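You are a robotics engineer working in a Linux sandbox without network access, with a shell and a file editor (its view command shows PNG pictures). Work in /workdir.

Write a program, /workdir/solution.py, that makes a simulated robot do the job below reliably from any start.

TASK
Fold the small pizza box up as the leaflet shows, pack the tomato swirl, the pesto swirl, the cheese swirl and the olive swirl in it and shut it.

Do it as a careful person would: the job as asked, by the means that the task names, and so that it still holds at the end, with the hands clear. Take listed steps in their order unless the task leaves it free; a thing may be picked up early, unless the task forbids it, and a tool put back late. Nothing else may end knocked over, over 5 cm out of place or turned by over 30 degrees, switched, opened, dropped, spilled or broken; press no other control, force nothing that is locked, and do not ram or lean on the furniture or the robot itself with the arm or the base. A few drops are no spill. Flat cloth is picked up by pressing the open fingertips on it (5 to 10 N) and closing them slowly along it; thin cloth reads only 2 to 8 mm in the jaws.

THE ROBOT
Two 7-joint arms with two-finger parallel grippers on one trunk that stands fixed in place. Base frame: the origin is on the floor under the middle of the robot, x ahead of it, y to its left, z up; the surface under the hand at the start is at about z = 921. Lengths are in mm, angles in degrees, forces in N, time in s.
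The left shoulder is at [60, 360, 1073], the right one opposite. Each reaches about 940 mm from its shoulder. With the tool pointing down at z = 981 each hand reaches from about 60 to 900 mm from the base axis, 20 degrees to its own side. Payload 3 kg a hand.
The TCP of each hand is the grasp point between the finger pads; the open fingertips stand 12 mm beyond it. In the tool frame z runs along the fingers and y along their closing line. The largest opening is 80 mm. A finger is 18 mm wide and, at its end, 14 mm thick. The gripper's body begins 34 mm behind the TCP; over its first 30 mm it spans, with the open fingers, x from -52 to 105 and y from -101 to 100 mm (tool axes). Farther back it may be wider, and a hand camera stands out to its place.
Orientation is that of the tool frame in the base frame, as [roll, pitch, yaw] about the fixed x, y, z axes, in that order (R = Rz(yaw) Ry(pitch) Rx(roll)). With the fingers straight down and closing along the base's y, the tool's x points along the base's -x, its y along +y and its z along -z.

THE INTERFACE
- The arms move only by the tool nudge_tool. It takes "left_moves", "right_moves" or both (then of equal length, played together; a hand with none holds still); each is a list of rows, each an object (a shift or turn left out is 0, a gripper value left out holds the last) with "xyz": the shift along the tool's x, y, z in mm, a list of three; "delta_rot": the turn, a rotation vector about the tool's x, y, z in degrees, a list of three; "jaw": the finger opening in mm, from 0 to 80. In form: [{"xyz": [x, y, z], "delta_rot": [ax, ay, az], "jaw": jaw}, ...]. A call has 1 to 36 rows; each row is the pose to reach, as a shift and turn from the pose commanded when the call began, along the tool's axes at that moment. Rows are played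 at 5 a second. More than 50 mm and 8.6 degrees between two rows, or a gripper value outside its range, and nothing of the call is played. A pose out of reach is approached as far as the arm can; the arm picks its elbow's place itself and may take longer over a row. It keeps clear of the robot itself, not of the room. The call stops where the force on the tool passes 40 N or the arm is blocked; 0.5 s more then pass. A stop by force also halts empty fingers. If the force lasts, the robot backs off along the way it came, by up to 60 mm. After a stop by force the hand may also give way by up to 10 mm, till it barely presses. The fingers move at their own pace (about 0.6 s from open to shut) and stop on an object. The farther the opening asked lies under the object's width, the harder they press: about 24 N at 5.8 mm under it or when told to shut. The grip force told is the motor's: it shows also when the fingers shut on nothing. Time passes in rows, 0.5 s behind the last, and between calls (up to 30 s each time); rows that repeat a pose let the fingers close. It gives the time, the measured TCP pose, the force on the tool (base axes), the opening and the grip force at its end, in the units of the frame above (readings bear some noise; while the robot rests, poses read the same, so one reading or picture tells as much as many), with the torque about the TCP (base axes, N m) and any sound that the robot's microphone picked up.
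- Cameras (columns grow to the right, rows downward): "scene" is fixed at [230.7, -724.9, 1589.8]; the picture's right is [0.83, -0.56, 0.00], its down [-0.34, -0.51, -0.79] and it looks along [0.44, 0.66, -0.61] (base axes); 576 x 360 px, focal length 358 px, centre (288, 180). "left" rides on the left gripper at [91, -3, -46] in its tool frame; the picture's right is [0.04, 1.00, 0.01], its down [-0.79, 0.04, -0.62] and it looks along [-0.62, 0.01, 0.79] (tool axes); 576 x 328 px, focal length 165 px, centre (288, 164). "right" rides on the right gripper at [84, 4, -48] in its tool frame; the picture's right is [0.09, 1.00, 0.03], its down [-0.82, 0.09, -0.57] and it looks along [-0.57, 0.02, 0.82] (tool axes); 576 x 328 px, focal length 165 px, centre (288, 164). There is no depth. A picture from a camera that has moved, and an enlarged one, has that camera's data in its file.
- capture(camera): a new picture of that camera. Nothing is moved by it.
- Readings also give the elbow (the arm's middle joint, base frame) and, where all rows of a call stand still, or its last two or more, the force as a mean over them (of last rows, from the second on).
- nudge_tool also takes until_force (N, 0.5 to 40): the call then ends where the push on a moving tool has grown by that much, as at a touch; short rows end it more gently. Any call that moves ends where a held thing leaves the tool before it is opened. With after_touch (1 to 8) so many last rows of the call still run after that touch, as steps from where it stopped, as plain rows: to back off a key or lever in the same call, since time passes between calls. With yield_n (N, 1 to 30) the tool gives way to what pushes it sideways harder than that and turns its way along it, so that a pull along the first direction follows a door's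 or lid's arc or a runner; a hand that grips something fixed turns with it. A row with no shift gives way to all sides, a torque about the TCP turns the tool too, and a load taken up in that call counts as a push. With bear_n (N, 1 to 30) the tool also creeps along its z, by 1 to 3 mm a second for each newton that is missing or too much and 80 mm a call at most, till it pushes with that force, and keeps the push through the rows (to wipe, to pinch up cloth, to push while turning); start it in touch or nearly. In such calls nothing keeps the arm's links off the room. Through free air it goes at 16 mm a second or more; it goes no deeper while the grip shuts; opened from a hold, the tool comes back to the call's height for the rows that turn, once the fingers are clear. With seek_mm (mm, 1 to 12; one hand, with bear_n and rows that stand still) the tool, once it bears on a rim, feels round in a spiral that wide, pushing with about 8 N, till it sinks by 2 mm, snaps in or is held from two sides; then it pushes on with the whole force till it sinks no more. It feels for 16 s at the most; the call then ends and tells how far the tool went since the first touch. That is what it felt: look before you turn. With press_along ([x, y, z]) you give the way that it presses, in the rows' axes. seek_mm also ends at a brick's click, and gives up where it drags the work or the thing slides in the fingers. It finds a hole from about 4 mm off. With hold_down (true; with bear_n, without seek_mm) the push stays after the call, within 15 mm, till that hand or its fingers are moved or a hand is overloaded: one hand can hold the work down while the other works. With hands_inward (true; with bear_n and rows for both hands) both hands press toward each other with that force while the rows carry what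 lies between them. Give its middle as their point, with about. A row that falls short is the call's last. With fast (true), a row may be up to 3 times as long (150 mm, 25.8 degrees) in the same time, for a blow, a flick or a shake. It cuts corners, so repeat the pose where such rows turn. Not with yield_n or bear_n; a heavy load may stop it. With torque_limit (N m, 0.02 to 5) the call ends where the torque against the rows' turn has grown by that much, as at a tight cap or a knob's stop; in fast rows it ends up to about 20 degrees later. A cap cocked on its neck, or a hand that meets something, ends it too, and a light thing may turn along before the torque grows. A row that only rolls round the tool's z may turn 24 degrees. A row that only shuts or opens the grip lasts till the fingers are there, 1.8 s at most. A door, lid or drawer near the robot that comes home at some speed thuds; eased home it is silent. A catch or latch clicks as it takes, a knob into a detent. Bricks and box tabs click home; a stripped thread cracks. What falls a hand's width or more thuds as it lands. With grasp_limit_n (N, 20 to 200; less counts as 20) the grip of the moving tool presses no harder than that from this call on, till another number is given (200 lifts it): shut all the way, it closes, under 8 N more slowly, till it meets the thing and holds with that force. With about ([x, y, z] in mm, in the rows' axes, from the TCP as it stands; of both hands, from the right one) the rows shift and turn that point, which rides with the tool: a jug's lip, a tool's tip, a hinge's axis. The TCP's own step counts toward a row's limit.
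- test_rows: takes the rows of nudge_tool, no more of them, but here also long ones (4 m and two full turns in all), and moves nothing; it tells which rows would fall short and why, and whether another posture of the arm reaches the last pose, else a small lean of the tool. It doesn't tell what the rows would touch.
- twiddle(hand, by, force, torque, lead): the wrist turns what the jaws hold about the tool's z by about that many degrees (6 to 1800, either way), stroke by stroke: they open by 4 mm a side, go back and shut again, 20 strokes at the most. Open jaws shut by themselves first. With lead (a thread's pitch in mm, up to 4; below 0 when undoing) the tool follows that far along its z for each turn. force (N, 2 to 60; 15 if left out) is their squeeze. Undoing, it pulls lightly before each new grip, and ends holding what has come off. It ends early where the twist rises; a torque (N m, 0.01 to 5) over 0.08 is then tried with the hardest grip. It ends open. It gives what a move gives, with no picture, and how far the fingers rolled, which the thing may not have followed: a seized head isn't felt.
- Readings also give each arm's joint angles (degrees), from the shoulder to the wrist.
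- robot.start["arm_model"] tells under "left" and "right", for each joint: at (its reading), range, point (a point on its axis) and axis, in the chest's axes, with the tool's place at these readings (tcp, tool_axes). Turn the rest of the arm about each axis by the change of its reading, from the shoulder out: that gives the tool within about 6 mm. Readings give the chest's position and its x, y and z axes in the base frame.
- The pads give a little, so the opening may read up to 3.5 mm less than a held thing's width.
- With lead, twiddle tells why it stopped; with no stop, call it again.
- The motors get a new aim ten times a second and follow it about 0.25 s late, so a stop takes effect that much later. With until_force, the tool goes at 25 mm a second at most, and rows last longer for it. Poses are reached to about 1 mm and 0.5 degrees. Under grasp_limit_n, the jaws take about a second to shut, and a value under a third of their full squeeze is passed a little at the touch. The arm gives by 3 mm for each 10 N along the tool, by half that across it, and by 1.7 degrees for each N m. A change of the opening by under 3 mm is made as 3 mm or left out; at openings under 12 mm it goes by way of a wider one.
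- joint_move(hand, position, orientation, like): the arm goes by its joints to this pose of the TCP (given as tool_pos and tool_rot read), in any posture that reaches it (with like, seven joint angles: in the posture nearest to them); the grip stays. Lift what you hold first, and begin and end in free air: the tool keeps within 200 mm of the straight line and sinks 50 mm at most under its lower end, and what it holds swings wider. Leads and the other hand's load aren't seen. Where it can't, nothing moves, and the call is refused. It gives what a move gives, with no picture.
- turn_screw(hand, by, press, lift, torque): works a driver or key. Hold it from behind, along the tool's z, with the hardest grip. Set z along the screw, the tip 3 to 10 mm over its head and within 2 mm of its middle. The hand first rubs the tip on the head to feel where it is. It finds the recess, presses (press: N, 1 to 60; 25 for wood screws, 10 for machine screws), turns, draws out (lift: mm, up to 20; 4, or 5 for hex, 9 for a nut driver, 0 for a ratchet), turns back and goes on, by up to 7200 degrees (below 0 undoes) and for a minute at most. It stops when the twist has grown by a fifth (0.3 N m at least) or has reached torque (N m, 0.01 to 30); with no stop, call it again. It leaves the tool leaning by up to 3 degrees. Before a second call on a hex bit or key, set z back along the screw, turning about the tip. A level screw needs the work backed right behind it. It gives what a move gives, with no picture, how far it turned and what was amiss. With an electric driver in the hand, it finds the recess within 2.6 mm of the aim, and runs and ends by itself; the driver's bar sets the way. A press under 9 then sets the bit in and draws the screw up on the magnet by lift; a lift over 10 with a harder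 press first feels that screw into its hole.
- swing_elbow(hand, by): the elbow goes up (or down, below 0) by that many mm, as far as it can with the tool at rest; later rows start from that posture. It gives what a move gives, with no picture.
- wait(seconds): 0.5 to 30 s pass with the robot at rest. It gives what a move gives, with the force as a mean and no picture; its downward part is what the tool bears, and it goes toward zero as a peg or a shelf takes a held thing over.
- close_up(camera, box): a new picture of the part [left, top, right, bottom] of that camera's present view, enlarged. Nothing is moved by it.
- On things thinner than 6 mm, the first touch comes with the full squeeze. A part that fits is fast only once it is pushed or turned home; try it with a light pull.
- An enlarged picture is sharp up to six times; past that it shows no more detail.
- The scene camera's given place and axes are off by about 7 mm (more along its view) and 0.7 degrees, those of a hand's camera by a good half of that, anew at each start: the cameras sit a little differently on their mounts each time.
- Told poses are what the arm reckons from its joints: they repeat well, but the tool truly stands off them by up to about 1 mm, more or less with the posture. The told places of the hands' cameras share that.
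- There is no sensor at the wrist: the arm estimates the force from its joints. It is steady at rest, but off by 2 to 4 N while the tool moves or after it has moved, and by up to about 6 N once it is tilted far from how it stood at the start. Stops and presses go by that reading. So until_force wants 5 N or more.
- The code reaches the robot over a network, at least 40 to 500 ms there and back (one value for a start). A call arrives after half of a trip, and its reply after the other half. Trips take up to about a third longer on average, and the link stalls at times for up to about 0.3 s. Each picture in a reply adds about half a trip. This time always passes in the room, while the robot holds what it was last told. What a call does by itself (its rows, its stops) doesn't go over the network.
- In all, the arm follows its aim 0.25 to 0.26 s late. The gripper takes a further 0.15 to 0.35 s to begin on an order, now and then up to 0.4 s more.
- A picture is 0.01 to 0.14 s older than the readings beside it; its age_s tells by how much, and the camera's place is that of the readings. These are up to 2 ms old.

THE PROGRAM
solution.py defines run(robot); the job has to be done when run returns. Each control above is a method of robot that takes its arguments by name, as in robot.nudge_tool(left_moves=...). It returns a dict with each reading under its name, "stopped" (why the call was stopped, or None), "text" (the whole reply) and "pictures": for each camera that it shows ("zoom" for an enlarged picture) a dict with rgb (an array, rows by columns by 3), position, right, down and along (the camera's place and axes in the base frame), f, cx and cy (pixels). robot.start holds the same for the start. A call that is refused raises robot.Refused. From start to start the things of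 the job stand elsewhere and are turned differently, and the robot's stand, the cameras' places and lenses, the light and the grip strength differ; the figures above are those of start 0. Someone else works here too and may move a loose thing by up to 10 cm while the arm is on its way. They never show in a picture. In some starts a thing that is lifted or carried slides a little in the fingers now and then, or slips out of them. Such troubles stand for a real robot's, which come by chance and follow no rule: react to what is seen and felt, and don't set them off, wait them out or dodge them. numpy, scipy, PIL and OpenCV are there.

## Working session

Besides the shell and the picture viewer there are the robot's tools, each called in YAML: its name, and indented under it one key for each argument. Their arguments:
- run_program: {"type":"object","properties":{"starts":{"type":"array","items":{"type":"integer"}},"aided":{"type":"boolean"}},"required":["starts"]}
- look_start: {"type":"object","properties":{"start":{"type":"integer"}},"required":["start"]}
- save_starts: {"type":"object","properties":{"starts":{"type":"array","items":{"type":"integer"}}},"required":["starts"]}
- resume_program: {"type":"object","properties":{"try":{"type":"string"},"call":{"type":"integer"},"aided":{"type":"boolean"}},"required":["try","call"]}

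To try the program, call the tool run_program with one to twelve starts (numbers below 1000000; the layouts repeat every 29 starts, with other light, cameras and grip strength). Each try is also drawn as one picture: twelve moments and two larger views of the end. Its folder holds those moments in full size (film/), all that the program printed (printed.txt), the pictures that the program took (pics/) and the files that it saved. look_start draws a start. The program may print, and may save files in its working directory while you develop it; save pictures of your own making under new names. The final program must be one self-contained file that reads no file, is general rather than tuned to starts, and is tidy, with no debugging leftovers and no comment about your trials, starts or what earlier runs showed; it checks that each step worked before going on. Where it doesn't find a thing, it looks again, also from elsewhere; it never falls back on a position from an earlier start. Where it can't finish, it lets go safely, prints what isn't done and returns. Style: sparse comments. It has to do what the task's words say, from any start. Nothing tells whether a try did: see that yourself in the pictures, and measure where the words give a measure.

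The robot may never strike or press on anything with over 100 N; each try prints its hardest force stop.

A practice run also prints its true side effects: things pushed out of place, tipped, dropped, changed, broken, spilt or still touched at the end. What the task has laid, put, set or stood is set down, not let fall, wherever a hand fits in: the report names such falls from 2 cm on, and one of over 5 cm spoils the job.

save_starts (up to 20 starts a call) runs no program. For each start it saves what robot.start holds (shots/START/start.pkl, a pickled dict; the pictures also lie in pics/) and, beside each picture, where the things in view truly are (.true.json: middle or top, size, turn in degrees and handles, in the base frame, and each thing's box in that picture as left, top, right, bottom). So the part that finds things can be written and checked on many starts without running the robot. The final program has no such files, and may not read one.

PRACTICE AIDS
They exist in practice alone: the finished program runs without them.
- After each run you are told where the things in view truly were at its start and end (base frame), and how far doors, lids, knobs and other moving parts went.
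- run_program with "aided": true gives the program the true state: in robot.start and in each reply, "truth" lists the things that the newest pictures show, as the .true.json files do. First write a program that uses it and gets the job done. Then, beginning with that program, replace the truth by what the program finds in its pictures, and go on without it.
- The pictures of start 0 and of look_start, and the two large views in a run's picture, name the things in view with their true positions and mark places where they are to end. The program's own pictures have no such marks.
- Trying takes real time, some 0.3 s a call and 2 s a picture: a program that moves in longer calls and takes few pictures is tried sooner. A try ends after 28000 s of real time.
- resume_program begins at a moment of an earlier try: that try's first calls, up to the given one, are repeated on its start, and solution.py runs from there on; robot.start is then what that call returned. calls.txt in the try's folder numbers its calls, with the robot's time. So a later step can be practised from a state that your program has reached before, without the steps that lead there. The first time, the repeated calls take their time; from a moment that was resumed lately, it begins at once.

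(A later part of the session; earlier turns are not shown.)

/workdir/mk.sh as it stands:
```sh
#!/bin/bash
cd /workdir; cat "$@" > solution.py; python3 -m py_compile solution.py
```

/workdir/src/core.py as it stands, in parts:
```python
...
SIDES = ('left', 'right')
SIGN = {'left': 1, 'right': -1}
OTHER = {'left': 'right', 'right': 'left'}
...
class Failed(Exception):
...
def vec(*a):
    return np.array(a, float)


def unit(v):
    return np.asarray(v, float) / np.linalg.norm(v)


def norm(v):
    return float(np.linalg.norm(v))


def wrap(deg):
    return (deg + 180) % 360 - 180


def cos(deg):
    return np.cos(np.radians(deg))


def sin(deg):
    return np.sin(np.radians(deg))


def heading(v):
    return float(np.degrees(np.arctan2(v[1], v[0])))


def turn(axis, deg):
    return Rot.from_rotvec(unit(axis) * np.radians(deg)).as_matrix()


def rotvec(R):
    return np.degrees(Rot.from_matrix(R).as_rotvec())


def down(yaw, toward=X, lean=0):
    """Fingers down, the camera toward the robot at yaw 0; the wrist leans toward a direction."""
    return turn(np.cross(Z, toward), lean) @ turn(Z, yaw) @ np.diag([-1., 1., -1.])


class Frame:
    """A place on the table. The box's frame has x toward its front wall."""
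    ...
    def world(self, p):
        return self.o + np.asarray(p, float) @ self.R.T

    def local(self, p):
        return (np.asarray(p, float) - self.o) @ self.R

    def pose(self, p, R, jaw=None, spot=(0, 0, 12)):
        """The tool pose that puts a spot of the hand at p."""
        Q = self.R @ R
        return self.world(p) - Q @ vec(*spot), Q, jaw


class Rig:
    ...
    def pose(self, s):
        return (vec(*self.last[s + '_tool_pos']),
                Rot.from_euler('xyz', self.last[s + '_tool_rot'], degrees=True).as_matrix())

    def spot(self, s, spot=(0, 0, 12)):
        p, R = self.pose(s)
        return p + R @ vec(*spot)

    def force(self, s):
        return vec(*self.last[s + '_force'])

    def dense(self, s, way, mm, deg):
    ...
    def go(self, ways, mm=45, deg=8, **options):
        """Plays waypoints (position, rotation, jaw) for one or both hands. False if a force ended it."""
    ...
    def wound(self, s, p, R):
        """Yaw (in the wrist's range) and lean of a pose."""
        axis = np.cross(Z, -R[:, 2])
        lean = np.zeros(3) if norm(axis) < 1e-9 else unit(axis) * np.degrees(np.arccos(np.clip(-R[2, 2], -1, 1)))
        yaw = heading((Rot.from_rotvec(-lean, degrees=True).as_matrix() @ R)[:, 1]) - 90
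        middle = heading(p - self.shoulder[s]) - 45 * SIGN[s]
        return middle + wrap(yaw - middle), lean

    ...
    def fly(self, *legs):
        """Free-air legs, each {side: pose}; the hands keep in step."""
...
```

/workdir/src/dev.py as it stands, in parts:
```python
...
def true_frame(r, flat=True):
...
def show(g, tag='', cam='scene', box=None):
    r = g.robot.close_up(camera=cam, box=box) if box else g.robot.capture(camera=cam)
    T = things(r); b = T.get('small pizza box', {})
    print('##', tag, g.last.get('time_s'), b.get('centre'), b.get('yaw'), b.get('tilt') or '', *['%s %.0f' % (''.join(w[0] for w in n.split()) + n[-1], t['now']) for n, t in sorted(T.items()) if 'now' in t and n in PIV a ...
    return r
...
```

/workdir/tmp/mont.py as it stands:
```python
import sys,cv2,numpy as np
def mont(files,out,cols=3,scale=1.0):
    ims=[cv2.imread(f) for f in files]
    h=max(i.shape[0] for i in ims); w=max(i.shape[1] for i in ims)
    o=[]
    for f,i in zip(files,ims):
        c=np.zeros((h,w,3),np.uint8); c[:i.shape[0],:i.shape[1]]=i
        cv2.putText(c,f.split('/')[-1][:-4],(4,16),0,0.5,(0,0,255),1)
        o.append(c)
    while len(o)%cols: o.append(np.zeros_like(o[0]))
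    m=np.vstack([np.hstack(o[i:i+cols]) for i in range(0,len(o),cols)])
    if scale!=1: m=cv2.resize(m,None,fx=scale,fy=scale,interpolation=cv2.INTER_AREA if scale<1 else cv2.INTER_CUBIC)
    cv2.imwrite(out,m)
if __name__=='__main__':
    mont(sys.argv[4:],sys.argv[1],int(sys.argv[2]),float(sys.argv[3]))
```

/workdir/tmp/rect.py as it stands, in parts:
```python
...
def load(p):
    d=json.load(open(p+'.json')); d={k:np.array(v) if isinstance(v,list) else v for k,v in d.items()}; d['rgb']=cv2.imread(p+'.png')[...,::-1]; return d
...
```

```bash
cd /workdir
cat > src/fold.py <<'E'


CARD = 3.2
HIGH = 130
TOE = (-9, 0, 12)


def ray(deg):
    return vec(cos(deg), 0, sin(deg))


class Folder:
    def __init__(self, robot):
        self.robot = robot
        self.rig = Rig(robot)

    def lifted(self, s, z=HIGH, pose=None):
        p, *rest = pose or self.rig.cmd[s]
        return (p + Z * max(0, self.box.o[2] + z + 12 - p[2]), *rest)

    def travel(self, goals, height=HIGH):
        """Up, apart, round, together and down."""
        g = self.rig
        up = {s: self.lifted(s, height) for s in SIDES}
        over = {s: self.lifted(s, height, goal) for s, goal in goals.items()}
        middle = np.mean([over.get(s, up[s])[0][1] for s in SIDES])

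        def apart(poses):
            return {s: (p + Y * SIGN[s] * max(0, 160 - SIGN[s] * (p[1] - middle)), *rest)
                    for s, (p, *rest) in poses.items()}

        g.fly(up, apart(up), apart(over), over, goals)

    def work(self, s, way, **options):
        if not self.rig.go({s: way}, **options):
            raise Failed('a force stop: ' + self.rig.last['stopped'])

    def pressed(self, s, depth, brace=0):
        """The pose that presses the fingertips on the card; the arm's give makes about 2 N a millimetre."""
        p, R = self.rig.cmd[s]
        low = p[2] + 12 * R[2, 2] - np.abs(R[2, :2]) @ (9, 13.5)
        return p + Z * (self.box.o[2] + CARD - depth - low) + brace, R

    def hold(self, s, depth=9, brace=0):
        self.work(s, [self.pressed(s, depth), self.pressed(s, depth, brace)], mm=2)

    def pinch(self, *sides):
        g = self.rig
        g.go({s: [(*g.cmd[s], 0)] * 4 for s in sides})
        self.note('pinch', *[g.last[s + '_opening'] for s in sides])

    def let_go(self, *sides, z=HIGH, jaw=None):
        g = self.rig
        if jaw:
            g.go({s: [(*g.cmd[s], jaw)] * 3 for s in sides})
        for s in sides:
            g.cmd[s] = g.pose(s)
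        g.fly({s: self.lifted(s, z) for s in sides})

    def slide(self, path, at):
        """Presses on the flat blank and slides it through a list of places."""
        g, b = self.rig, self.box
        R = {s: down(0, Y * SIGN[s], 8) for s in at}
        self.travel({s: (b.world(at[s]) - 12 * R[s][:, 2], R[s], 0) for s in at})
        g.go({s: [self.pressed(s, 4)] for s in at}, mm=2)
        self.note('pressed')
        g.go({s: [(g.cmd[s][0] + f.world(at[s]) - b.world(at[s]), R[s]) for f in path] for s in at}, mm=20)
        self.note('slid')
        self.let_go(*at)

    def pry(self, s, holder, hinge, out, length, yaw, top=45, jaw=70, lean=3.2):
        """Lifts a flat flap off the table with a finger pad pressed on its edge."""
        g, b = self.rig, self.box
        x, y = (out @ down(yaw))[:2]
        toe = (-9 * np.sign(np.round(x, 3)), np.sign(y) * jaw / 2, 12)
        away = down(yaw)[:, 1] * np.sign(y)

        def at(r, z):
            return b.pose(hinge + out * r + Z * z, down(yaw, away, np.interp(z, [10, 35], [lean, 12])), jaw, toe)

        def where():
            p = b.local(g.spot(s, toe)) - hinge
            return vec(p @ out, p[2])

        self.travel({s: at(length + 9, 9), OTHER[s]: holder})
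        self.hold(OTHER[s], 10, b.R @ out * 2)
        for bite in (9, 9, 10, 11):
            r = length - bite
            self.work(s, [at(length + 9, 9), at(length + 7, 4)])
            self.work(s, [at(length + 5, -.5), at(r, -.5), at(r, -.5)], mm=2.5)
            floor = where()[1]
            self.note('bite', where())
            self.work(s, [at(r * cos(a), floor + r * sin(a)) for a in [*range(3, top, 3), *[top] * 6]])
            reach = norm(where() - (0, floor))
            self.note('top', where(), round(reach - r, 1), look=True)
            self.work(s, [at(r * cos(a), floor + r * sin(a)) for a, r in ((top - 10, r), (top - 20, r + 4), (20, length + 12))], mm=8)
            if reach > r + 2:
                return
        raise Failed('a flap would not come off the table')

    def fold_over(self, s, holder, hinge, out, radius, start, end, dwell=5):
        """Pushes a raised flap over with the shut fingers and waits for the crease to set."""
        def at(a, r=radius):
            p = hinge + turn(np.cross(out, Z), a) @ (out * r - Z * CARD / 2) + Z * CARD / 2
            return self.box.pose(p, down(heading(-out), out, np.interp(a, [0, 90], [4, 20])), 0, TOE)

        self.travel({s: at(start, radius + 22), OTHER[s]: holder})
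        self.hold(OTHER[s])
        self.work(s, [at(a) for a in np.linspace(start, end, int((end - start) / 7) + 1)], mm=10)
        self.robot.wait(seconds=dwell)
        self.note('over', look=True)
        self.work(s, [at(a) for a in np.linspace(end, 60, 7)] + [at(55, radius + 25)])
        self.let_go(*SIDES)

    def presser(self, p, away, lean=14):
        return self.box.pose((*p, 9), down(heading(-away), away, lean), 0)

    def wall_grip(self, k, u, lean=15):
        R = turn(X, -6 * k) @ down(90 + 90 * np.sign(u), X * np.sign(u), lean)
        return self.box.pose((u, 90 * k, 33), R, 50)

    def fold_ear(self, s, end, over):
        """One hand holds the far side wall while the other turns an ear in."""
        b, k = self.box, SIGN[s]

        def at(a, jaw=None):
            along = vec(end * cos(a), -k * sin(a), 0)
            return b.pose(vec(88.3 * end, 86.5 * k, 33) + along * 39, down(heading(along)), jaw)

        self.travel({OTHER[s]: self.wall_grip(-k, -55 * end), s: at(0, 50)})
        self.pinch(*SIDES)
        self.work(s, [at(a) for a in np.linspace(0, over, 22)])
        self.robot.wait(seconds=5)
        self.note('over', look=True)
        self.work(s, [at(a) for a in np.linspace(over, 80, 9)])
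        self.let_go(*SIDES, jaw=40)

    def roll_front(self, s):
        b, g = self.box, self.rig
        yaw = -90 * SIGN[s]
        outer = np.sign((X @ down(yaw))[1])

        def point(wall, top, reach):
            inner = wall + top
            return vec(91.5, 0, CARD / 2) + 51 * ray(wall) + 7.1 * ray(wall + top / 2) + reach * ray(inner) + CARD / 2 * ray(inner - 90)

        def at(p, lean, jaw, y):
            return b.pose(p, down(yaw, X, lean), jaw, (0, outer * y, 12))

        self.travel({OTHER[s]: self.wall_grip(-SIGN[s], -55), s: at((207, 0, 9), 3.2, 70, 35)})
        self.pinch(OTHER[s])
        self.work(s, [at((u, 0, z), 3.2, 70, 35) for u, z in ((205, 4), (203, -.5), (194, -.5), (194, -.5))], mm=2.5)
        self.note('bite')
        way = [at(point(a, a * np.interp(a, [20, 60], [1.2, .87]), np.interp(a, [25, 45], [44.4, 37])), np.interp(a, [4, 20], [3.2, 12]), 70, 35)
               for a in [*np.arange(1, 20, 1.5), *np.arange(20, 61, 4)]]
        self.work(s, way, mm=10)
        self.robot.wait(seconds=3)
        self.note('lifted', look=True)
        self.work(s, way[:13:-2] + [at((215, 0, 100), 20, 45, 35)])
        self.note('rest', look=True)

        def back(wall, top):
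            return at(point(wall, top, np.interp(top, [50, 90], [38, 32])), 28, 45, -22.5 - np.interp(wall + top, [150, 175], [13.5, 0]))

        self.work(s, [at((215, 0, 110), 28, 45, -36), at((215, 0, 46), 28, 45, -36)], mm=30)
        self.work(s, [back(a, t) for a, t in ((25, 10), (40, 22), (55, 36), (70, 48), (85, 58), (90, 68), (90, 80), (90, 90))], mm=8)
        self.note('level', look=True)
        self.work(s, [at((93.3, 0, z), lean, jaw, jaw / 2) for z, lean, jaw in
                      ((33, 28, 45), (32, 20, 45), (30, 12, 41), (27, 5, 37), (24, 0, 34), (20, 0, 28), (16, 0, 23), (13, 0, 18), (12, 0, 14)) for _ in range(3)])
        self.note('nearly', look=True)
        self.work(s, [at((93.1, 0, 12), 0, 0, 5.2)] * 6)
        self.note('shut', g.last[s + '_opening'], look=True)
        print(g.last['text'][-900:])
        self.let_go(*SIDES, jaw=36)
E
cat > src/aid.py <<'E'


def _locate(self, tag=''):
    r = show(self.rig, tag)
    o, B = true_frame(r, self.flat)
    self.box = Frame(o, wrap(rotvec(B)[2] - 90))
    self.box.o[2] += 0.4
def _note(self, tag, *a, look=False):
    g = self.rig
    print(' ', tag, (g.last['stopped'] or '')[:40], *[np.array(x) for x in a], *[f"| {s[0]} {self.box.local(g.spot(s))} F {g.force(s) @ self.box.R}" for s in SIDES], *[l for l in g.last['text'].split('\n') if 'sound' in l or 'click' in l])
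    if look: show(g, tag)
Folder.locate = _locate; Folder.note = _note; Folder.flat = True
def between(a,b,n=None):
    d=wrap(b.yaw-a.yaw); n=n or int(max(abs(d)/5,norm(b.o-a.o)/20))+1
    return [Frame(a.o+(b.o-a.o)*t,a.yaw+d*t) for t in np.arange(1,n+1)/n]
E
cat > src/e15.py <<'E'

def run(robot):
    f=Folder(robot); g=f.rig
    f.locate()
    f.slide(between(f.box,Frame((480,-90,f.box.o[2]),-45)),{'left':vec(-116,112,9),'right':vec(116,-112,9)}); f.locate('slid')
    f.flat=False
    for s in SIDES:
        k=SIGN[s]
        f.pry(s,f.presser((0,-40*k),-Y*k),vec(0,86.5*k,0),Y*k,51,0)
        f.let_go(*SIDES); f.locate('pried')
    for s in SIDES:
        k=SIGN[s]
        f.fold_over(s,f.presser((0,-40*k),-Y*k,8),vec(0,86.5*k,0),Y*k,42,4,142); f.locate('side')
    for s in SIDES:
        for end in (1,-1):
            f.fold_ear(s,end,140); f.locate('ear')
E
./mk.sh src/core.py src/fold.py src/dev.py src/aid.py src/clash.py src/e15.py
```

```text
(no output)
```

resume_program:
  try: "014_start26"
  call: 11
  aided: true

```text
start 26: the program crashed; ended at 59 s after 20 calls; force stops 1, the hardest at 40 N; side effects: bake box is still touched; picture: runs/027_start26/film.png
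truly, at the start (base frame, mm): small pizza box middle [706.0, -223.0, 919.0], turned 60.0 degrees; tomato swirl middle [759.0, 195.0, 940.0], turned -152.0 degrees; small pizza box inside top [704.0, -223.0, 920.0], turned 60.0 degrees; pesto swirl middle [742.0, 267.0, 940.0], turned -112.0 degrees; cheese swirl middle [852.0, 218.0, 940.0], turned -30.0 degrees; olive swirl middle [851.0, 287.0, 940.0], turned -65.0 degrees; small pizza box left lid wing middle [453.0, -197.0, 919.0], turned to 0.0 degrees (shut 90.0, open 0.0); small pizza box left back ear middle [549.0, -263.0, 919.0], turned to 0.0 degrees (shut 90.0, open 0.0); small pizza box lid middle [506.0, -110.0, 919.0], turned to 0.0 degrees (shut 90.0, open 0.0); small pizza box back wall middle [604.0, -165.0, 919.0], turned to -0.0 degrees (shut 90.0, open 0.0); small pizza box lid flap middle [413.0, -57.0, 919.0], turned to 0.0 degrees (shut 90.0, open 0.0); small pizza box right lid wing middle [554.0, -20.0, 919.0], turned to 0.0 degrees (shut 90.0, open 0.0); small pizza box left side middle [650.0, -321.0, 919.0], turned to 0.0 degrees (shut 90.0, open 0.0); small serving board middle [785.0, 254.0, 923.0], turned -82.0 degrees; small pizza box right back ear middle [660.0, -68.0, 919.0], turned to 0.0 degrees (shut 90.0, open 0.0); small pizza box right side middle [761.0, -126.0, 919.0], turned to 0.0 degrees (shut 90.0, open 0.0)
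truly, at the end (base frame, mm): small pizza box middle [486.0, -90.0, 919.0], turned 52.0 degrees; tomato swirl middle [759.0, 195.0, 940.0], turned -152.0 degrees; small pizza box inside top [484.0, -89.0, 920.0], turned 52.0 degrees; pesto swirl middle [742.0, 267.0, 940.0], turned -112.0 degrees; cheese swirl middle [852.0, 218.0, 940.0], turned -30.0 degrees; olive swirl middle [851.0, 287.0, 940.0], turned -65.0 degrees; small pizza box left side middle [416.0, -178.0, 920.0], turned to 2.6 degrees (shut 90.0, open 0.0); small pizza box right side middle [554.0, -3.0, 927.0], turned to 17.8 degrees (shut 90.0, open 0.0); small pizza box left back ear middle [325.0, -106.0, 920.0], turned to 0.1 degrees (shut 90.0, open 0.0); small pizza box left front ear middle [508.0, -251.0, 920.0], turned to 0.0 degrees (shut 90.0, open 0.0); small pizza box back wall middle [394.0, -18.0, 919.0], turned to 0.0 degrees (shut 90.0, open 0.0); small pizza box front wall middle [578.0, -163.0, 919.0], turned to 0.0 degrees (shut 90.0, open 0.0); small pizza box right back ear middle [463.0, 69.0, 927.0], turned to 0.0 degrees (shut 90.0, open 0.0); small pizza box right front ear middle [646.0, -76.0, 927.0], turned to 0.1 degrees (shut 90.0, open 0.0); small pizza box wall top middle [600.0, -181.0, 919.0], turned to -0.0 degrees (shut 90.0, open 0.0); small pizza box inner wall middle [623.0, -198.0, 919.0], turned to 0.0 degrees (shut 90.0, open 0.0)
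truly, parts that move: small pizza box left lid wing turns from 90 (shut) to 0 (open) degrees: 0 at the start, 0 to 0 on the way, 0 at the end; small pizza box left back ear turns from 90 (shut) to 0 (open) degrees: 0 at the start, 0 to 0.1 on the way, 0.1 at the end; small pizza box lid turns from 90 (shut) to 0 (open) degrees: 0 at the start, -2 to 0 on the way, -0 at the end; small pizza box back wall turns from 90 (shut) to 0 (open) degrees: -0 at the start, -0 to 0.9 on the way, 0 at the end; small pizza box lid flap turns from 90 (shut) to 0 (open) degrees: 0 at the start, 0 to 0 on the way, 0 at the end; small pizza box right lid wing turns from 90 (shut) to 0 (open) degrees: 0 at the start, 0 to 0.1 on the way, 0.1 at the end; small pizza box left side turns from 90 (shut) to 0 (open) degrees: 0 at the start, 0 to 2.6 on the way, 2.6 at the end; small pizza box right back ear turns from 90 (shut) to 0 (open) degrees: 0 at the start, 0 to 0 on the way, 0 at the end
##  18.6 [504.0, -115.0, 919.0] 81.0  ld -2
  pressed  | l [-115.1  111.7    4.7] F [0.2 2.7 7.8] | r [ 117.  -112.     4.5] F [-2.7 -0.9  6.2]
  slid  | l [-54.5 179.5   4.6] F [-2.9 -1.6  9.1] | r [   2.  -137.     4.2] F [4.5 1.  7.4]
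## slid 27.0 [480.0, -95.0, 919.0] 52.0 
   !! hand gap 14 at row 12/16 t 27.0
   !! hand gap 12 at row 7/8 t 31.2
   !! hand gap 10 at row 1/2 t 33.5
   !! hand gap -6 at row 7/9 t 34.5
  bite  [48.8  0.6] | l [  0.2 100.3   2.1] F [ 1.  15.8  2.1] | r [  0.6 -37.9   4.1] F [-3.  -8.7 23.2]
   !! hand gap -7 at row 2/20 t 36.9
  top  [37.  34.1] 7.9 | l [ 0.1 88.9 39.7] F [-0.6 14.9  4.8] | r [  0.8 -38.1   4.1] F [-2.6 -8.9 23.4]
## top 41.6 [481.0, -95.0, 919.0] 52.0  rse 40
   !! hand gap -3 at row 0/6 t 41.6
## pried 44.9 [481.0, -95.0, 919.0] 52.0  rse 18
   !! hand gap 14 at row 20/24 t 44.9
   !! hand gap 12 at row 7/8 t 50.7
   !! hand gap 10 at row 1/2 t 52.9
   !! hand gap -6 at row 7/9 t 54.0
  bite  [47.6  1.1] | l [ 0.  40.4  5.7] F [-3.8  7.4 18.9] | r [  0.2 -99.1   2.4] F [ -0.3 -18.1   5.7]
   !! hand gap -7 at row 2/20 t 56.4
Traceback (most recent call last):
  File "solution.py", line 432, in run
    f.pry(s,f.presser((0,-40*k),-Y*k),vec(0,86.5*k,0),Y*k,51,0)
    ~~~~~^^^^^^^^^^^^^^^^^^^^^^^^^^^^^^^^^^^^^^^^^^^^^^^^^^^^^^
  File "solution.py", line 267, in pry
    self.work(s, [at(r * cos(a), floor + r * sin(a)) for a in [*range(3, top, 3), *[top] * 6]])
    ~~~~~~~~~^^^^^^^^^^^^^^^^^^^^^^^^^^^^^^^^^^^^^^^^^^^^^^^^^^^^^^^^^^^^^^^^^^^^^^^^^^^^^^^^^^
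  File "solution.py", line 210, in work
    raise Failed('a force stop: ' + self.rig.last['stopped'])
<run_path>.Failed: a force stop: stopped in row 10 (left hand): the force on the tool passed its limit at 40 N (the readings are from after the stop); the commanded pose is now the measured one
```

```bash
cd /workdir && ls runs/027_start26/film && cat runs/027_start26/calls.txt | tail -8 && python3 tmp/mont.py tmp/a.png 2 1 $(ls runs/027_start26/film/*.png | tail -4)
```

```text
00_18s.png
01_19s.png
02_19s.png
03_26s.png
04_27s.png
05_33s.png
06_42s.png
07_42s.png
08_45s.png
09_51s.png
10_56s.png
11_59s.png
24 43.6 s nudge_tool
25 44.9 s nudge_tool
26 45.0 s capture
27 50.7 s nudge_tool
28 52.9 s nudge_tool
29 54.0 s nudge_tool
30 56.4 s nudge_tool
31 59.0 s nudge_tool
```

View /workdir/tmp/a.png

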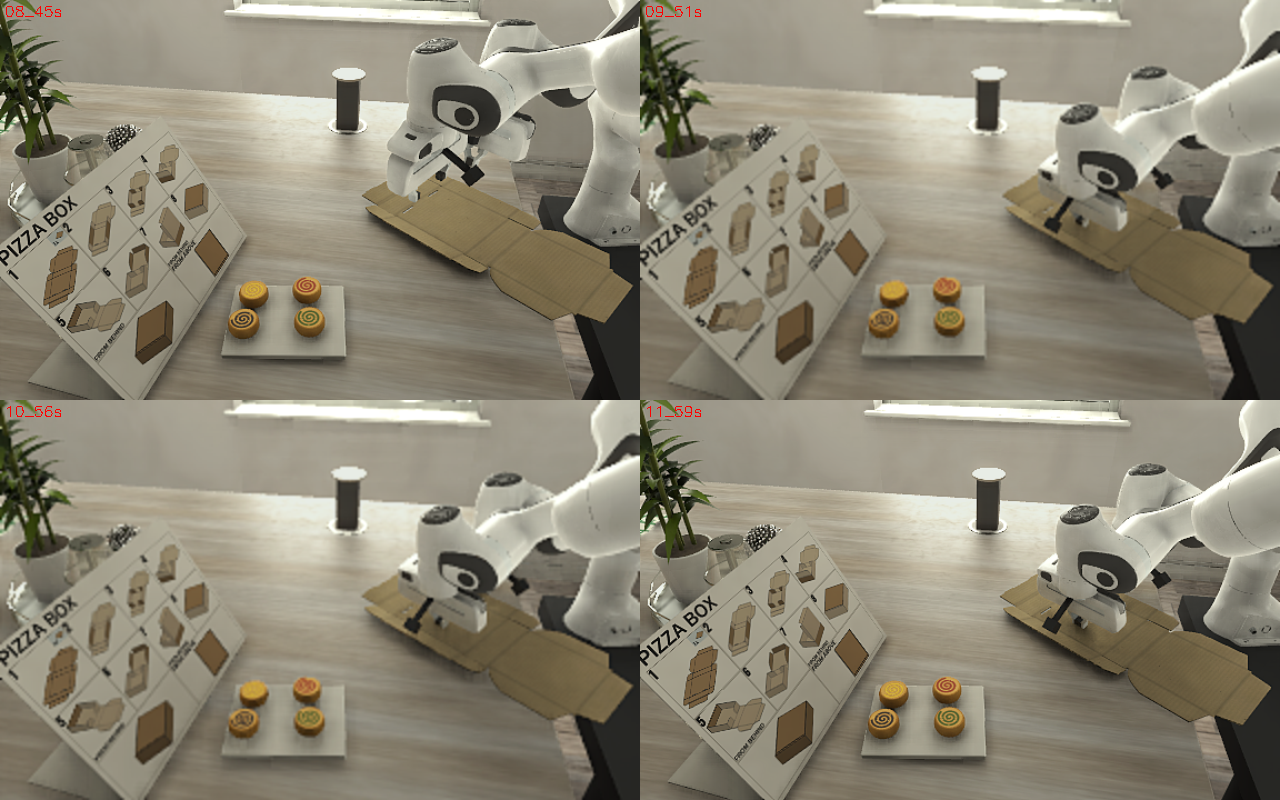

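```bash
cd /workdir && cat > src/clash.py <<'E'

BOXES = [((-9, -14, -6), (9, 14, 12)), ((-11, -26, -34), (11, 26, -6)), ((-23, -100, -60), (23, 100, -34)), ((-31, -102, -104), (31, 102, -60)),
         ((-57, -25, -92), (-22, 25, -48)), ((22, -12, -95), (92, 12, -60)), ((85, -24, -85), (108, 24, -44)), ((-47, -47, -200), (47, 47, -104))]
def _pts():
    out = []
    for lo, hi in BOXES:
        ax = [np.linspace(a, b, int((b - a) / 12) + 2) for a, b in zip(lo, hi)]
        G = np.stack(np.meshgrid(*ax), -1).reshape(-1, 3)
        out.append(G[((G == lo) | (G == hi)).sum(1) >= 2])
    return np.vstack(out)
HPTS = _pts()
def hand_gap(a, b):
    best = 1e9
    for (p, R), (q, Q) in ((a[:2], b[:2]), (b[:2], a[:2])):
        P = (HPTS @ R.T + p - q) @ Q
        for lo, hi in BOXES:
            d = np.maximum(np.array(lo) - P, P - np.array(hi))
            best = min(best, (np.linalg.norm(np.maximum(d, 0), axis=1) + np.minimum(d.max(1), 0)).min())
    return best
def arm_pts(s, p, R):
    S = vec(60, 360 * SIGN[s], 1073); z = R[:, 2]; top = p - 207 * z
    t = S - top; t = unit(t - z * (t @ z)); w = top + 88 * t
    d = norm(w - S); e = unit(w - S); a = (326.6**2 - 392.8**2 + d * d) / (2 * d); up = unit(Z - e * e[2])
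    el = S + e * a + up * np.sqrt(max(0, 326.6**2 - a * a))
    L = lambda a, b, n: a + (b - a) * np.linspace(0, 1, n)[:, None]
    return np.vstack([L(el, w, 14), L(w, top, 4), L(p - 255 * z, p - 130 * z, 6)]), d
def arm_gap(a, b):
    (A, d), (B, e) = arm_pts('left', *a[:2]), arm_pts('right', *b[:2])
    return np.linalg.norm(A[:, None] - B[None], axis=2).min(), max(d, e)
WORST = {}
_go = Rig.go
def _checked(self, ways, mm=45, deg=8, **o):
    W = {s: self.dense(s, ways[s], mm, deg) if s in ways else [self.cmd[s]] for s in SIDES}
    n = max(len(w) for w in W.values()); G = []
    for i in range(0, n):
        a, b = (W[s][min(i, len(W[s]) - 1)] for s in SIDES)
        j7 = max(abs(self.wound(s, *x[:2])[0] - heading(x[0] - self.shoulder[s]) + 45 * SIGN[s]) for s, x in zip(SIDES, (a, b)))
        G.append((hand_gap(a, b) if norm(a[0] - b[0]) < 330 else 99, *arm_gap(a, b), j7, min((HPTS[HPTS[:, 2] < -30] @ x[1][2]).min() + x[0][2] for x in (a, b))))
    G = np.array(G)
    for k, v in dict(hand=G[:, 0].min(), arm=G[:, 1].min(), reach=-G[:, 2].max(), j7=-G[:, 3].max(), low=G[:, 4].min()).items(): WORST[k] = min(WORST.get(k, 1e9), v)
    if not getattr(self.robot, 'fake', 0) and (G[:, 0].min() < 5 or G[:, 1].min() < 150 or G[:, 3].max() > 160): print('   !! hand %.0f arm %.0f j7 %.0f t %s' % (G[:, 0].min(), G[:, 1].min(), G[:, 3].max(), self.last.get('time_s')))
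    return _go(self, ways, mm, deg, **o)
Rig.go = _checked
E
cat > tmp/fake.py <<'E'
import pickle,sys
for f in ['core','fold','clash']: exec(open(f'/workdir/src/{f}.py').read())
class Fake:
    fake=1
    def __init__(self):
        self.start=pickle.load(open('/workdir/shots/26/start.pkl','rb')); self.r=dict(self.start); self.t=0
        self.P={s:(vec(*self.r[s+'_tool_pos']),Rot.from_euler('xyz',self.r[s+'_tool_rot'],degrees=True).as_matrix()) for s in SIDES}
    def wait(self,seconds): self.t+=seconds; return self.r
    def nudge_tool(self,**k):
        for s in SIDES:
            if s+'_moves' in k:
                m=k[s+'_moves']; p,R=self.P[s]; n=len(m)
                self.P[s]=(p+R@m[-1]['xyz'],R@Rot.from_rotvec(m[-1]['delta_rot'],degrees=True).as_matrix())
                self.r[s+'_tool_pos']=self.P[s][0]; self.r[s+'_tool_rot']=Rot.from_matrix(self.P[s][1]).as_euler('xyz',degrees=True)
        self.t+=n*.2+.8; self.r['text']=''
        return self.r
Folder.note=lambda *a,**k:None
def trial(name,f,fn):
    WORST.clear(); t=f.robot.t
    try: fn()
    except Failed as e: print('   (%s)'%e)
    print('%-14s'%name,'hand %.0f arm %.0f reach %.0f j7 %.0f low %.0f t %.0f'%(WORST['hand'],WORST['arm'],-WORST['reach'],-WORST['j7'],WORST['low']-f.box.o[2],f.robot.t-t))
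E
python3 - <<'E'
import re
s=open('/workdir/src/fold.py').read()
a=s.index('    def pry('); b=s.index('    def fold_over')
s=s[:a]+'''    def pry(self, s, holder, hinge, out, length, yaw, top=32, jaw=70):
        """Lifts a flat flap off the table with a finger pad pressed on its edge."""
        g, b = self.rig, self.box
        x, y = (out @ down(yaw))[:2]
        toe = (-9 * np.sign(np.round(x, 3)), np.sign(y) * jaw / 2, 12)
        away = down(yaw)[:, 1] * np.sign(y)

        def at(r, z):
            return b.pose(hinge + out * r + Z * z, down(yaw, away, np.interp(z, [8, 25], [3, 9])), jaw, toe)

        def where():
            p = b.local(g.spot(s, toe)) - hinge
            return vec(p @ out, p[2])

        self.travel({s: at(length + 9, 9), OTHER[s]: holder})
        self.hold(OTHER[s], 11, b.R @ out * 4)
        for bite in (7.5, 8.5, 9.5):
            self.work(s, [at(length + 9, 9), at(length + 7, 4)])
            self.work(s, [at(length + 5, -.5), at(length - 4, -.5), at(length - 4, -.5)], mm=2.5)
            edge, floor = where()
            self.note('bite', where())
            r = edge - bite
            self.work(s, [at(r, -.5)] * 2 + [at(r * cos(a), floor + r * sin(a)) for a in [*range(4, top, 4), *[top] * 10]])
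            reach = norm(where() - (0, floor))
            self.note('top', where(), round(reach - r, 1), look=True)
            self.work(s, [at(r * cos(a), floor + r * sin(a)) for a, r in ((top - 8, r + 1), (top - 16, r + 5), (12, length + 12))], mm=8)
            if reach > r + 2.5:
                return
        raise Failed('a flap would not come off the table')

'''+s[b:]
open('/workdir/src/fold.py','w').write(s)
E
cat > tmp/t1.py <<'E'
exec(open('/workdir/tmp/fake.py').read())
f=Folder(Fake()); f.box=Frame((480,-90,918),-45)
for s in SIDES:
    k=SIGN[s]
    for yaw,lean,v in ((0,22,44),(22,16,40),(-22,16,40),(15,20,44)):
        trial('pry%s %d'%(s,yaw),f,lambda:f.pry(s,f.presser((0,-v*k),-Y*k,lean),vec(0,86.5*k,0),Y*k,51,yaw*k))
    trial('over',f,lambda:f.fold_over(s,f.presser((0,-40*k),-Y*k,8),vec(0,86.5*k,0),Y*k,42,4,142))
for s in SIDES:
    for end in (1,-1): trial('ear%s%d'%(s,end),f,lambda:f.fold_ear(s,end,140))
trial('front',f,lambda:f.roll_front('right'))
E
python3 tmp/t1.py | grep -v '^ \|^$'
```

```text
pryleft 0      hand 1 arm 190 reach 570 j7 65 low 7 t 36
pryleft 22     hand 2 arm 178 reach 586 j7 61 low 19 t 36
pryleft -22    hand 2 arm 178 reach 585 j7 58 low 19 t 37
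pryleft 15     hand -1 arm 189 reach 583 j7 54 low 11 t 36
over           hand 23 arm 173 reach 583 j7 65 low 36 t 23
pryright 0     hand 1 arm 190 reach 582 j7 120 low 7 t 38
pryright 22    hand 2 arm 178 reach 566 j7 139 low 19 t 36
pryright -22   hand 2 arm 178 reach 565 j7 138 low 19 t 37
pryright 15    hand -1 arm 189 reach 566 j7 133 low 11 t 36
over           hand 23 arm 173 reach 565 j7 132 low 36 t 23
earleft1       hand 32 arm 154 reach 685 j7 129 low 56 t 23
earleft-1      hand 32 arm 154 reach 652 j7 146 low 56 t 26
earright1      hand 32 arm 223 reach 474 j7 105 low 56 t 25
earright-1     hand 32 arm 135 reach 681 j7 154 low 56 t 26
front          hand 18 arm 137 reach 681 j7 151 low 23 t 44
```

```bash
cd /workdir && python3 - <<'E'
s=open('/workdir/src/fold.py').read()
s=s.replace("top=32, jaw=70","top=32, jaw=50").replace("[8, 25], [3, 9]","[8, 25], [4.2, 9]")
s=s.replace("""        R = turn(X, -6 * k) @ down(90 + 90 * np.sign(u), X * np.sign(u), lean)
        return self.box.pose((u, 90 * k, 33), R, 50)""","""        R = turn(X, -12 * k) @ down(90 + 90 * np.sign(u), X * np.sign(u), lean)
        return self.box.pose((u, 93 * k, 33), R, 50)""")
open('/workdir/src/fold.py','w').write(s)
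E
cat > tmp/t1.py <<'E'
exec(open('/workdir/tmp/fake.py').read())
E_=lambda *a:Rot.from_euler('xyz',a,degrees=True).as_matrix()
print(arm_gap((vec(504.9,-100.7,1029.7),E_(179.8,12.3,171)),(vec(718.5,-147.9,1031),E_(-179.7,-10.2,-8.9))))
for psi in (-30,-45,-60):
  f=Folder(Fake()); f.box=Frame((480,-90,918),psi); print(psi)
  for s in SIDES:
    k=SIGN[s]
    trial('pry%s'%(s),f,lambda:f.pry(s,f.presser((0,-43*k),-Y*k,18),vec(0,86.5*k,0),Y*k,51,0))
    trial('over',f,lambda:f.fold_over(s,f.presser((0,-40*k),-Y*k,8),vec(0,86.5*k,0),Y*k,42,4,142))
  for s in SIDES:
    for end in (1,-1): trial('ear%s%d'%(s,end),f,lambda:f.fold_ear(s,end,140))
  trial('front',f,lambda:f.roll_front('right'))
E
python3 tmp/t1.py | grep -v '^ \|^$'
```

```text
(np.float64(120.66485879971924), 590.6680306405732)
-30
pryleft        hand 5 arm 193 reach 538 j7 65 low 15 t 36
over           hand 27 arm 173 reach 537 j7 50 low 36 t 22
pryright       hand 5 arm 193 reach 536 j7 102 low 15 t 38
over           hand 27 arm 173 reach 545 j7 99 low 36 t 22
earleft1       hand 39 arm 219 reach 663 j7 110 low 50 t 23
earleft-1      hand 39 arm 219 reach 639 j7 127 low 50 t 26
earright1      hand 39 arm 236 reach 466 j7 94 low 50 t 25
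earright-1     hand 39 arm 203 reach 649 j7 139 low 50 t 26
front          hand 18 arm 206 reach 667 j7 138 low 23 t 43
-45
pryleft        hand 5 arm 193 reach 572 j7 65 low 15 t 36
over           hand 27 arm 173 reach 582 j7 65 low 36 t 22
pryright       hand 5 arm 193 reach 582 j7 120 low 15 t 38
over           hand 27 arm 173 reach 565 j7 119 low 36 t 22
earleft1       hand 39 arm 178 reach 685 j7 130 low 50 t 23
earleft-1      hand 39 arm 178 reach 652 j7 146 low 50 t 26
earright1      hand 39 arm 236 reach 474 j7 105 low 50 t 25
earright-1     hand 39 arm 155 reach 684 j7 155 low 50 t 26
front          hand 18 arm 157 reach 684 j7 152 low 23 t 43
-60
pryleft        hand 5 arm 193 reach 605 j7 65 low 15 t 36
over           hand 27 arm 173 reach 627 j7 80 low 36 t 22
pryright       hand 5 arm 193 reach 627 j7 139 low 15 t 38
over           hand 27 arm 173 reach 593 j7 139 low 36 t 22
earleft1       hand 39 arm 127 reach 701 j7 148 low 50 t 23
earleft-1      hand 37 arm 127 reach 661 j7 164 low 50 t 26
earright1      hand 39 arm 236 reach 503 j7 121 low 50 t 25
earright-1     hand 39 arm 101 reach 711 j7 171 low 50 t 26
front          hand 18 arm 102 reach 711 j7 166 low 23 t 44
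```

```bash
cd /workdir && sed -i 's/,-45)),{/,-38)),{/; s/f.presser((0,-40\*k),-Y\*k),vec(0,86.5\*k,0),Y\*k,51,0)/f.presser((0,-43*k),-Y*k,18),vec(0,86.5*k,0),Y*k,51,0)/' src/e15.py && cat src/e15.py && ./mk.sh src/core.py src/fold.py src/dev.py src/aid.py src/clash.py src/e15.py
```

```text
def run(robot):
    f=Folder(robot); g=f.rig
    f.locate()
    f.slide(between(f.box,Frame((480,-90,f.box.o[2]),-38)),{'left':vec(-116,112,9),'right':vec(116,-112,9)}); f.locate('slid')
    f.flat=False
    for s in SIDES:
        k=SIGN[s]
        f.pry(s,f.presser((0,-43*k),-Y*k,18),vec(0,86.5*k,0),Y*k,51,0)
        f.let_go(*SIDES); f.locate('pried')
    for s in SIDES:
        k=SIGN[s]
        f.fold_over(s,f.presser((0,-40*k),-Y*k,8),vec(0,86.5*k,0),Y*k,42,4,142); f.locate('side')
    for s in SIDES:
        for end in (1,-1):
            f.fold_ear(s,end,140); f.locate('ear')
```

resume_program:
  try: "014_start26"
  call: 11
  aided: true

```text
start 26: the program ran to its end; ended at 221 s after 84 calls; force stops 0; side effects: none; picture: runs/028_start26/film.png
truly, at the start (base frame, mm): small pizza box middle [706.0, -223.0, 919.0], turned 60.0 degrees; tomato swirl middle [759.0, 195.0, 940.0], turned -152.0 degrees; small pizza box inside top [704.0, -223.0, 920.0], turned 60.0 degrees; pesto swirl middle [742.0, 267.0, 940.0], turned -112.0 degrees; cheese swirl middle [852.0, 218.0, 940.0], turned -30.0 degrees; olive swirl middle [851.0, 287.0, 940.0], turned -65.0 degrees; small pizza box left lid wing middle [453.0, -197.0, 919.0], turned to 0.0 degrees (shut 90.0, open 0.0); small pizza box left back ear middle [549.0, -263.0, 919.0], turned to 0.0 degrees (shut 90.0, open 0.0); small pizza box lid middle [506.0, -110.0, 919.0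], turned to 0.0 degrees (shut 90.0, open 0.0); small pizza box back wall middle [604.0, -165.0, 919.0], turned to -0.0 degrees (shut 90.0, open 0.0); small pizza box lid flap middle [413.0, -57.0, 919.0], turned to 0.0 degrees (shut 90.0, open 0.0); small pizza box right lid wing middle [554.0, -20.0, 919.0], turned to 0.0 degrees (shut 90.0, open 0.0); small pizza box left side middle [650.0, -321.0, 919.0], turned to 0.0 degrees (shut 90.0, open 0.0); small serving board middle [785.0, 254.0, 923.0], turned -82.0 degrees; small pizza box right back ear middle [660.0, -68.0, 919.0], turned to 0.0 degrees (shut 90.0, open 0.0); small pizza box right side middle [761.0, -126.0, 919.0], turned to 0.0 degrees (shut 90.0, open 0.0)
truly, at the end (base frame, mm): small pizza box middle [491.0, -90.0, 919.0], turned 56.0 degrees; tomato swirl middle [759.0, 195.0, 940.0], turned -152.0 degrees; small pizza box inside top [490.0, -89.0, 921.0], turned 56.0 degrees; pesto swirl middle [742.0, 267.0, 940.0], turned -112.0 degrees; cheese swirl middle [852.0, 218.0, 940.0], turned -30.0 degrees; olive swirl middle [851.0, 287.0, 940.0], turned -65.0 degrees; small pizza box left back ear middle [378.0, -91.0, 949.0], turned to 79.5 degrees (shut 90.0, open 0.0); small pizza box right front ear middle [605.0, -89.0, 950.0], turned to 79.7 degrees (shut 90.0, open 0.0); small pizza box right side middle [542.0, -14.0, 944.0], turned to 77.5 degrees (shut 90.0, open 0.0); small pizza box back wall middle [394.0, -25.0, 919.0], turned to 0.1 degrees (shut 90.0, open 0.0); small pizza box left side middle [441.0, -166.0, 944.0], turned to 79.3 degrees (shut 90.0, open 0.0); small pizza box right back ear middle [449.0, 15.0, 950.0], turned to 79.4 degrees (shut 90.0, open 0.0); small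 pizza box front wall middle [589.0, -155.0, 919.0], turned to 0.6 degrees (shut 90.0, open 0.0); small pizza box wall top middle [613.0, -171.0, 920.0], turned to 0.0 degrees (shut 90.0, open 0.0); small pizza box left front ear middle [535.0, -194.0, 949.0], turned to 79.1 degrees (shut 90.0, open 0.0); small pizza box lid middle [300.0, 37.0, 919.0], turned to -0.1 degrees (shut 90.0, open 0.0)
truly, parts that move: small pizza box left lid wing turns from 90 (shut) to 0 (open) degrees: 0 at the start, 0 to 0 on the way, 0 at the end; small pizza box left back ear turns from 90 (shut) to 0 (open) degrees: 0 at the start, -2.5 to 139.6 on the way, 79.5 at the end; small pizza box lid turns from 90 (shut) to 0 (open) degrees: 0 at the start, -2 to 0 on the way, -0.1 at the end; small pizza box back wall turns from 90 (shut) to 0 (open) degrees: -0 at the start, -0.9 to 0.9 on the way, 0.1 at the end; small pizza box lid flap turns from 90 (shut) to 0 (open) degrees: 0 at the start, 0 to 0 on the way, 0 at the end; small pizza box right lid wing turns from 90 (shut) to 0 (open) degrees: 0 at the start, 0 to 0.1 on the way, 0.1 at the end; small pizza box left side turns from 90 (shut) to 0 (open) degrees: 0 at the start, 0 to 135.7 on the way, 79.3 at the end; small pizza box right back ear turns from 90 (shut) to 0 (open) degrees: 0 at the start, -6.6 to 139.7 on the way, 79.4 at the end
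7 [485.0, -92.0, 919.0] 57.0  rse 6
  bite  [51.1  0.8] | l [  0.3 112.7   2.3] F [-0.2 12.4  5.1] | r [  1.3 -40.    4.6] F [-1.5 -9.3 25.5]
  top  [41.8 24.2] 5.3 | l [  0.1 103.5  27.7] F [ 0.8 13.3  1.1] | r [  1.4 -40.1   4.6] F [-1.6 -9.8 25.6]
## top 49.9 [485.0, -92.0, 919.0] 57.0  rse 36
## pried 52.8 [485.0, -92.0, 919.0] 57.0  rse 16
  bite  [50.7  1.2] | l [ 1.2 42.4  6. ] F [-3.8  8.1 20.8] | r [  -0.4 -112.2    2.7] F [ -1.3 -13.7   7.4]
  top  [42.2 24.4] 5.0 | l [ 2.3 44.5  6.1] F [-3.4 10.1 21.9] | r [  -0.5 -104.    27.9] F [ -1.5 -16.4   2.2]
## top 68.7 [487.0, -92.0, 919.0] 57.0  lse 26 rse 16
## pried 72.4 [486.0, -92.0, 919.0] 57.0  lse 10 rse 16
  over  | l [ 0.  64.4 28.8] F [0.2 7.3 5.4] | r [ -0.2 -40.3   4.2] F [-3.1 -6.2 21.9]
## over 85.7 [486.0, -92.0, 919.0] 57.0  lse 10 rber -7 rfer -7 rse 138
## side 96.0 [486.0, -92.0, 919.0] 57.0  lse 10 rse 80
  over  | l [ 2.5 42.9  4.8] F [-2.7  7.7 19.5] | r [  0.4 -63.2  28.4] F [-0.1 -6.   5.6]
## over 106.7 [489.0, -90.0, 919.0] 57.0  lber -2 lfer -2 lse 136 rse 80
## side 116.0 [488.0, -90.0, 919.0] 57.0  lse 79 rse 80
  pinch  2.9 2.9 | l [126.8  86.1  32.8] F [-1.3  2.1  1.7] | r [-54.9 -92.5  32.7] F [ 1.  -0.4  1.4]
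  over  | l [58.2 61.7 33. ] F [1.3 1.  2. ] | r [-55.2 -92.6  32.7] F [ 0.1 -1.1  0.5]
## over 128.9 [488.0, -89.0, 919.0] 56.0  lse 78 rfer 140 rse 90
## ear 140.3 [488.0, -89.0, 919.0] 56.0  lse 78 rfer 80 rse 80
  pinch  2.9 2.9 | l [-127.4   85.8   33.1] F [2.3 0.9 0.2] | r [ 54.1 -92.   32.9] F [-2.8  1.5  1.7]
  over  | l [-58.4  61.   33. ] F [ 1.7 -0.8  1.7] | r [ 54.4 -92.2  32.9] F [-4.   2.   1.7]
## over 156.4 [489.0, -89.0, 919.0] 57.0  lse 77 rber 140 rfer 80 rse 89
## ear 167.5 [490.0, -90.0, 919.0] 57.0  lse 78 rber 79 rfer 80 rse 81
  pinch  2.9 2.3 | l [-55.4  91.9  33.9] F [ 3.1  0.2 -0.6] | r [126.1 -86.1  32.8] F [-2.   0.3 -0.3]
  over  | l [-55.2  91.8  33.5] F [ 3.  -0.5 -0.9] | r [ 57.7 -61.1  33.3] F [-0.4  2.5 -0.9]
## over 182.5 [489.0, -89.0, 920.0] 57.0  lfer 140 lse 90 rber 79 rfer 80 rse 77
## ear 193.9 [489.0, -89.0, 919.0] 57.0  lfer 79 lse 79 rber 79 rfer 80 rse 77
  pinch  2.9 2.6 | l [54.6 91.7 32.7] F [-2.   0.5  0. ] | r [-126.2  -86.9   33.5] F [ 2.4  0.6 -0.5]
  over  | l [54.4 91.7 32.6] F [-2.4 -0.6  0.4] | r [-57.  -61.2  33.8] F [ 2.   3.5 -0.3]
## over 209.7 [491.0, -90.0, 919.0] 56.0  lber 140 lfer 79 lse 90 rber 79 rfer 80 rse 78
## ear 221.0 [491.0, -90.0, 919.0] 56.0  lber 80 lfer 79 lse 79 rber 79 rfer 80 rse 78
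```

```bash
cd /workdir && d=$(ls -d runs/* | tail -1); head -c 3500 $d/printed.txt
```

```text
##  18.6 [504.0, -115.0, 919.0] 81.0  ld -2
  pressed  | l [-115.3  112.     4.6] F [-0.1  3.1  7.9] | r [ 116.7 -111.6    4.3] F [-2.4 -1.   8. ]
  slid  | l [-73.2 174.5   4.5] F [-2.3 -1.1  8.4] | r [  20.9 -132.     4.2] F [5.  0.5 7.2]
## slid 26.5 [483.0, -94.0, 919.0] 57.0 
  bite  [51.1  0.8] | l [  0.3 112.7   2.4] F [-2.3 11.7  4.3] | r [  1.2 -40.3   4.6] F [ -2.1 -10.5  25.7]
  top  [36.5 23.5] -0.6 | l [-0.2 98.3 27.2] F [1.8 2.1 0.3] | r [  1.3 -40.3   4.6] F [-2.  -9.5 25.7]
## top 40.7 [485.0, -92.0, 919.0] 57.0  rse 6
  bite  [51.1  0.8] | l [  0.3 112.7   2.3] F [-0.2 12.4  5.1] | r [  1.3 -40.    4.6] F [-1.5 -9.3 25.5]
  top  [41.8 24.2] 5.3 | l [  0.1 103.5  27.7] F [ 0.8 13.3  1.1] | r [  1.4 -40.1   4.6] F [-1.6 -9.8 25.6]
## top 49.9 [485.0, -92.0, 919.0] 57.0  rse 36
## pried 52.8 [485.0, -92.0, 919.0] 57.0  rse 16
  bite  [50.7  1.2] | l [ 1.2 42.4  6. ] F [-3.8  8.1 20.8] | r [  -0.4 -112.2    2.7] F [ -1.3 -13.7   7.4]
  top  [42.2 24.4] 5.0 | l [ 2.3 44.5  6.1] F [-3.4 10.1 21.9] | r [  -0.5 -104.    27.9] F [ -1.5 -16.4   2.2]
## top 68.7 [487.0, -92.0, 919.0] 57.0  lse 26 rse 16
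## pried 72.4 [486.0, -92.0, 919.0] 57.0  lse 10 rse 16
  over  | l [ 0.  64.4 28.8] F [0.2 7.3 5.4] | r [ -0.2 -40.3   4.2] F [-3.1 -6.2 21.9]
## over 85.7 [486.0, -92.0, 919.0] 57.0  lse 10 rber -7 rfer -7 rse 138
## side 96.0 [486.0, -92.0, 919.0] 57.0  lse 10 rse 80
  over  | l [ 2.5 42.9  4.8] F [-2.7  7.7 19.5] | r [  0.4 -63.2  28.4] F [-0.1 -6.   5.6]
## over 106.7 [489.0, -90.0, 919.0] 57.0  lber -2 lfer -2 lse 136 rse 80
## side 116.0 [488.0, -90.0, 919.0] 57.0  lse 79 rse 80
  pinch  2.9 2.9 | l [126.8  86.1  32.8] F [-1.3  2.1  1.7] | r [-54.9 -92.5  32.7] F [ 1.  -0.4  1.4]
  over  | l [58.2 61.7 33. ] F [1.3 1.  2. ] | r [-55.2 -92.6  32.7] F [ 0.1 -1.1  0.5]
## over 128.9 [488.0, -89.0, 919.0] 56.0  lse 78 rfer 140 rse 90
## ear 140.3 [488.0, -89.0, 919.0] 56.0  lse 78 rfer 80 rse 80
  pinch  2.9 2.9 | l [-127.4   85.8   33.1] F [2.3 0.9 0.2] | r [ 54.1 -92.   32.9] F [-2.8  1.5  1.7]
  over  | l [-58.4  61.   33. ] F [ 1.7 -0.8  1.7] | r [ 54.4 -92.2  32.9] F [-4.   2.   1.7]
## over 156.4 [489.0, -89.0, 919.0] 57.0  lse 77 rber 140 rfer 80 rse 89
## ear 167.5 [490.0, -90.0, 919.0] 57.0  lse 78 rber 79 rfer 80 rse 81
  pinch  2.9 2.3 | l [-55.4  91.9  33.9] F [ 3.1  0.2 -0.6] | r [126.1 -86.1  32.8] F [-2.   0.3 -0.3]
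  over  | l [-55.2  91.8  33.5] F [ 3.  -0.5 -0.9] | r [ 57.7 -61.1  33.3] F [-0.4  2.5 -0.9]
## over 182.5 [489.0, -89.0, 920.0] 57.0  lfer 140 lse 90 rber 79 rfer 80 rse 77
## ear 193.9 [489.0, -89.0, 919.0] 57.0  lfer 79 lse 79 rber 79 rfer 80 rse 77
  pinch  2.9 2.6 | l [54.6 91.7 32.7] F [-2.   0.5  0. ] | r [-126.2  -86.9   33.5] F [ 2.4  0.6 -0.5]
  over  | l [54.4 91.7 32.6] F [-2.4 -0.6  0.4] | r [-57.  -61.2  33.8] F [ 2.   3.5 -0.3]
## over 209.7 [491.0, -90.0, 919.0] 56.0  lber 140 lfer 79 lse 90 rber 79 rfer 80 rse 78
## ear 221.0 [491.0, -90.0, 919.0] 56.0  lber 80 lfer 79 lse 79 rber 79 rfer 80 rse 78
```

```bash
cd /workdir
tail -1 runs/028_start26/calls.txt; cat > src/e16.py <<'E'

def run(robot):
    f=Folder(robot); g=f.rig; f.flat=False
    f.locate()
    f.roll_front('right'); f.locate('front')
    robot.wait(seconds=5); f.locate('front')
E
./mk.sh src/core.py src/fold.py src/dev.py src/aid.py src/clash.py src/e16.py
```

```text
95 221.2 s capture
```

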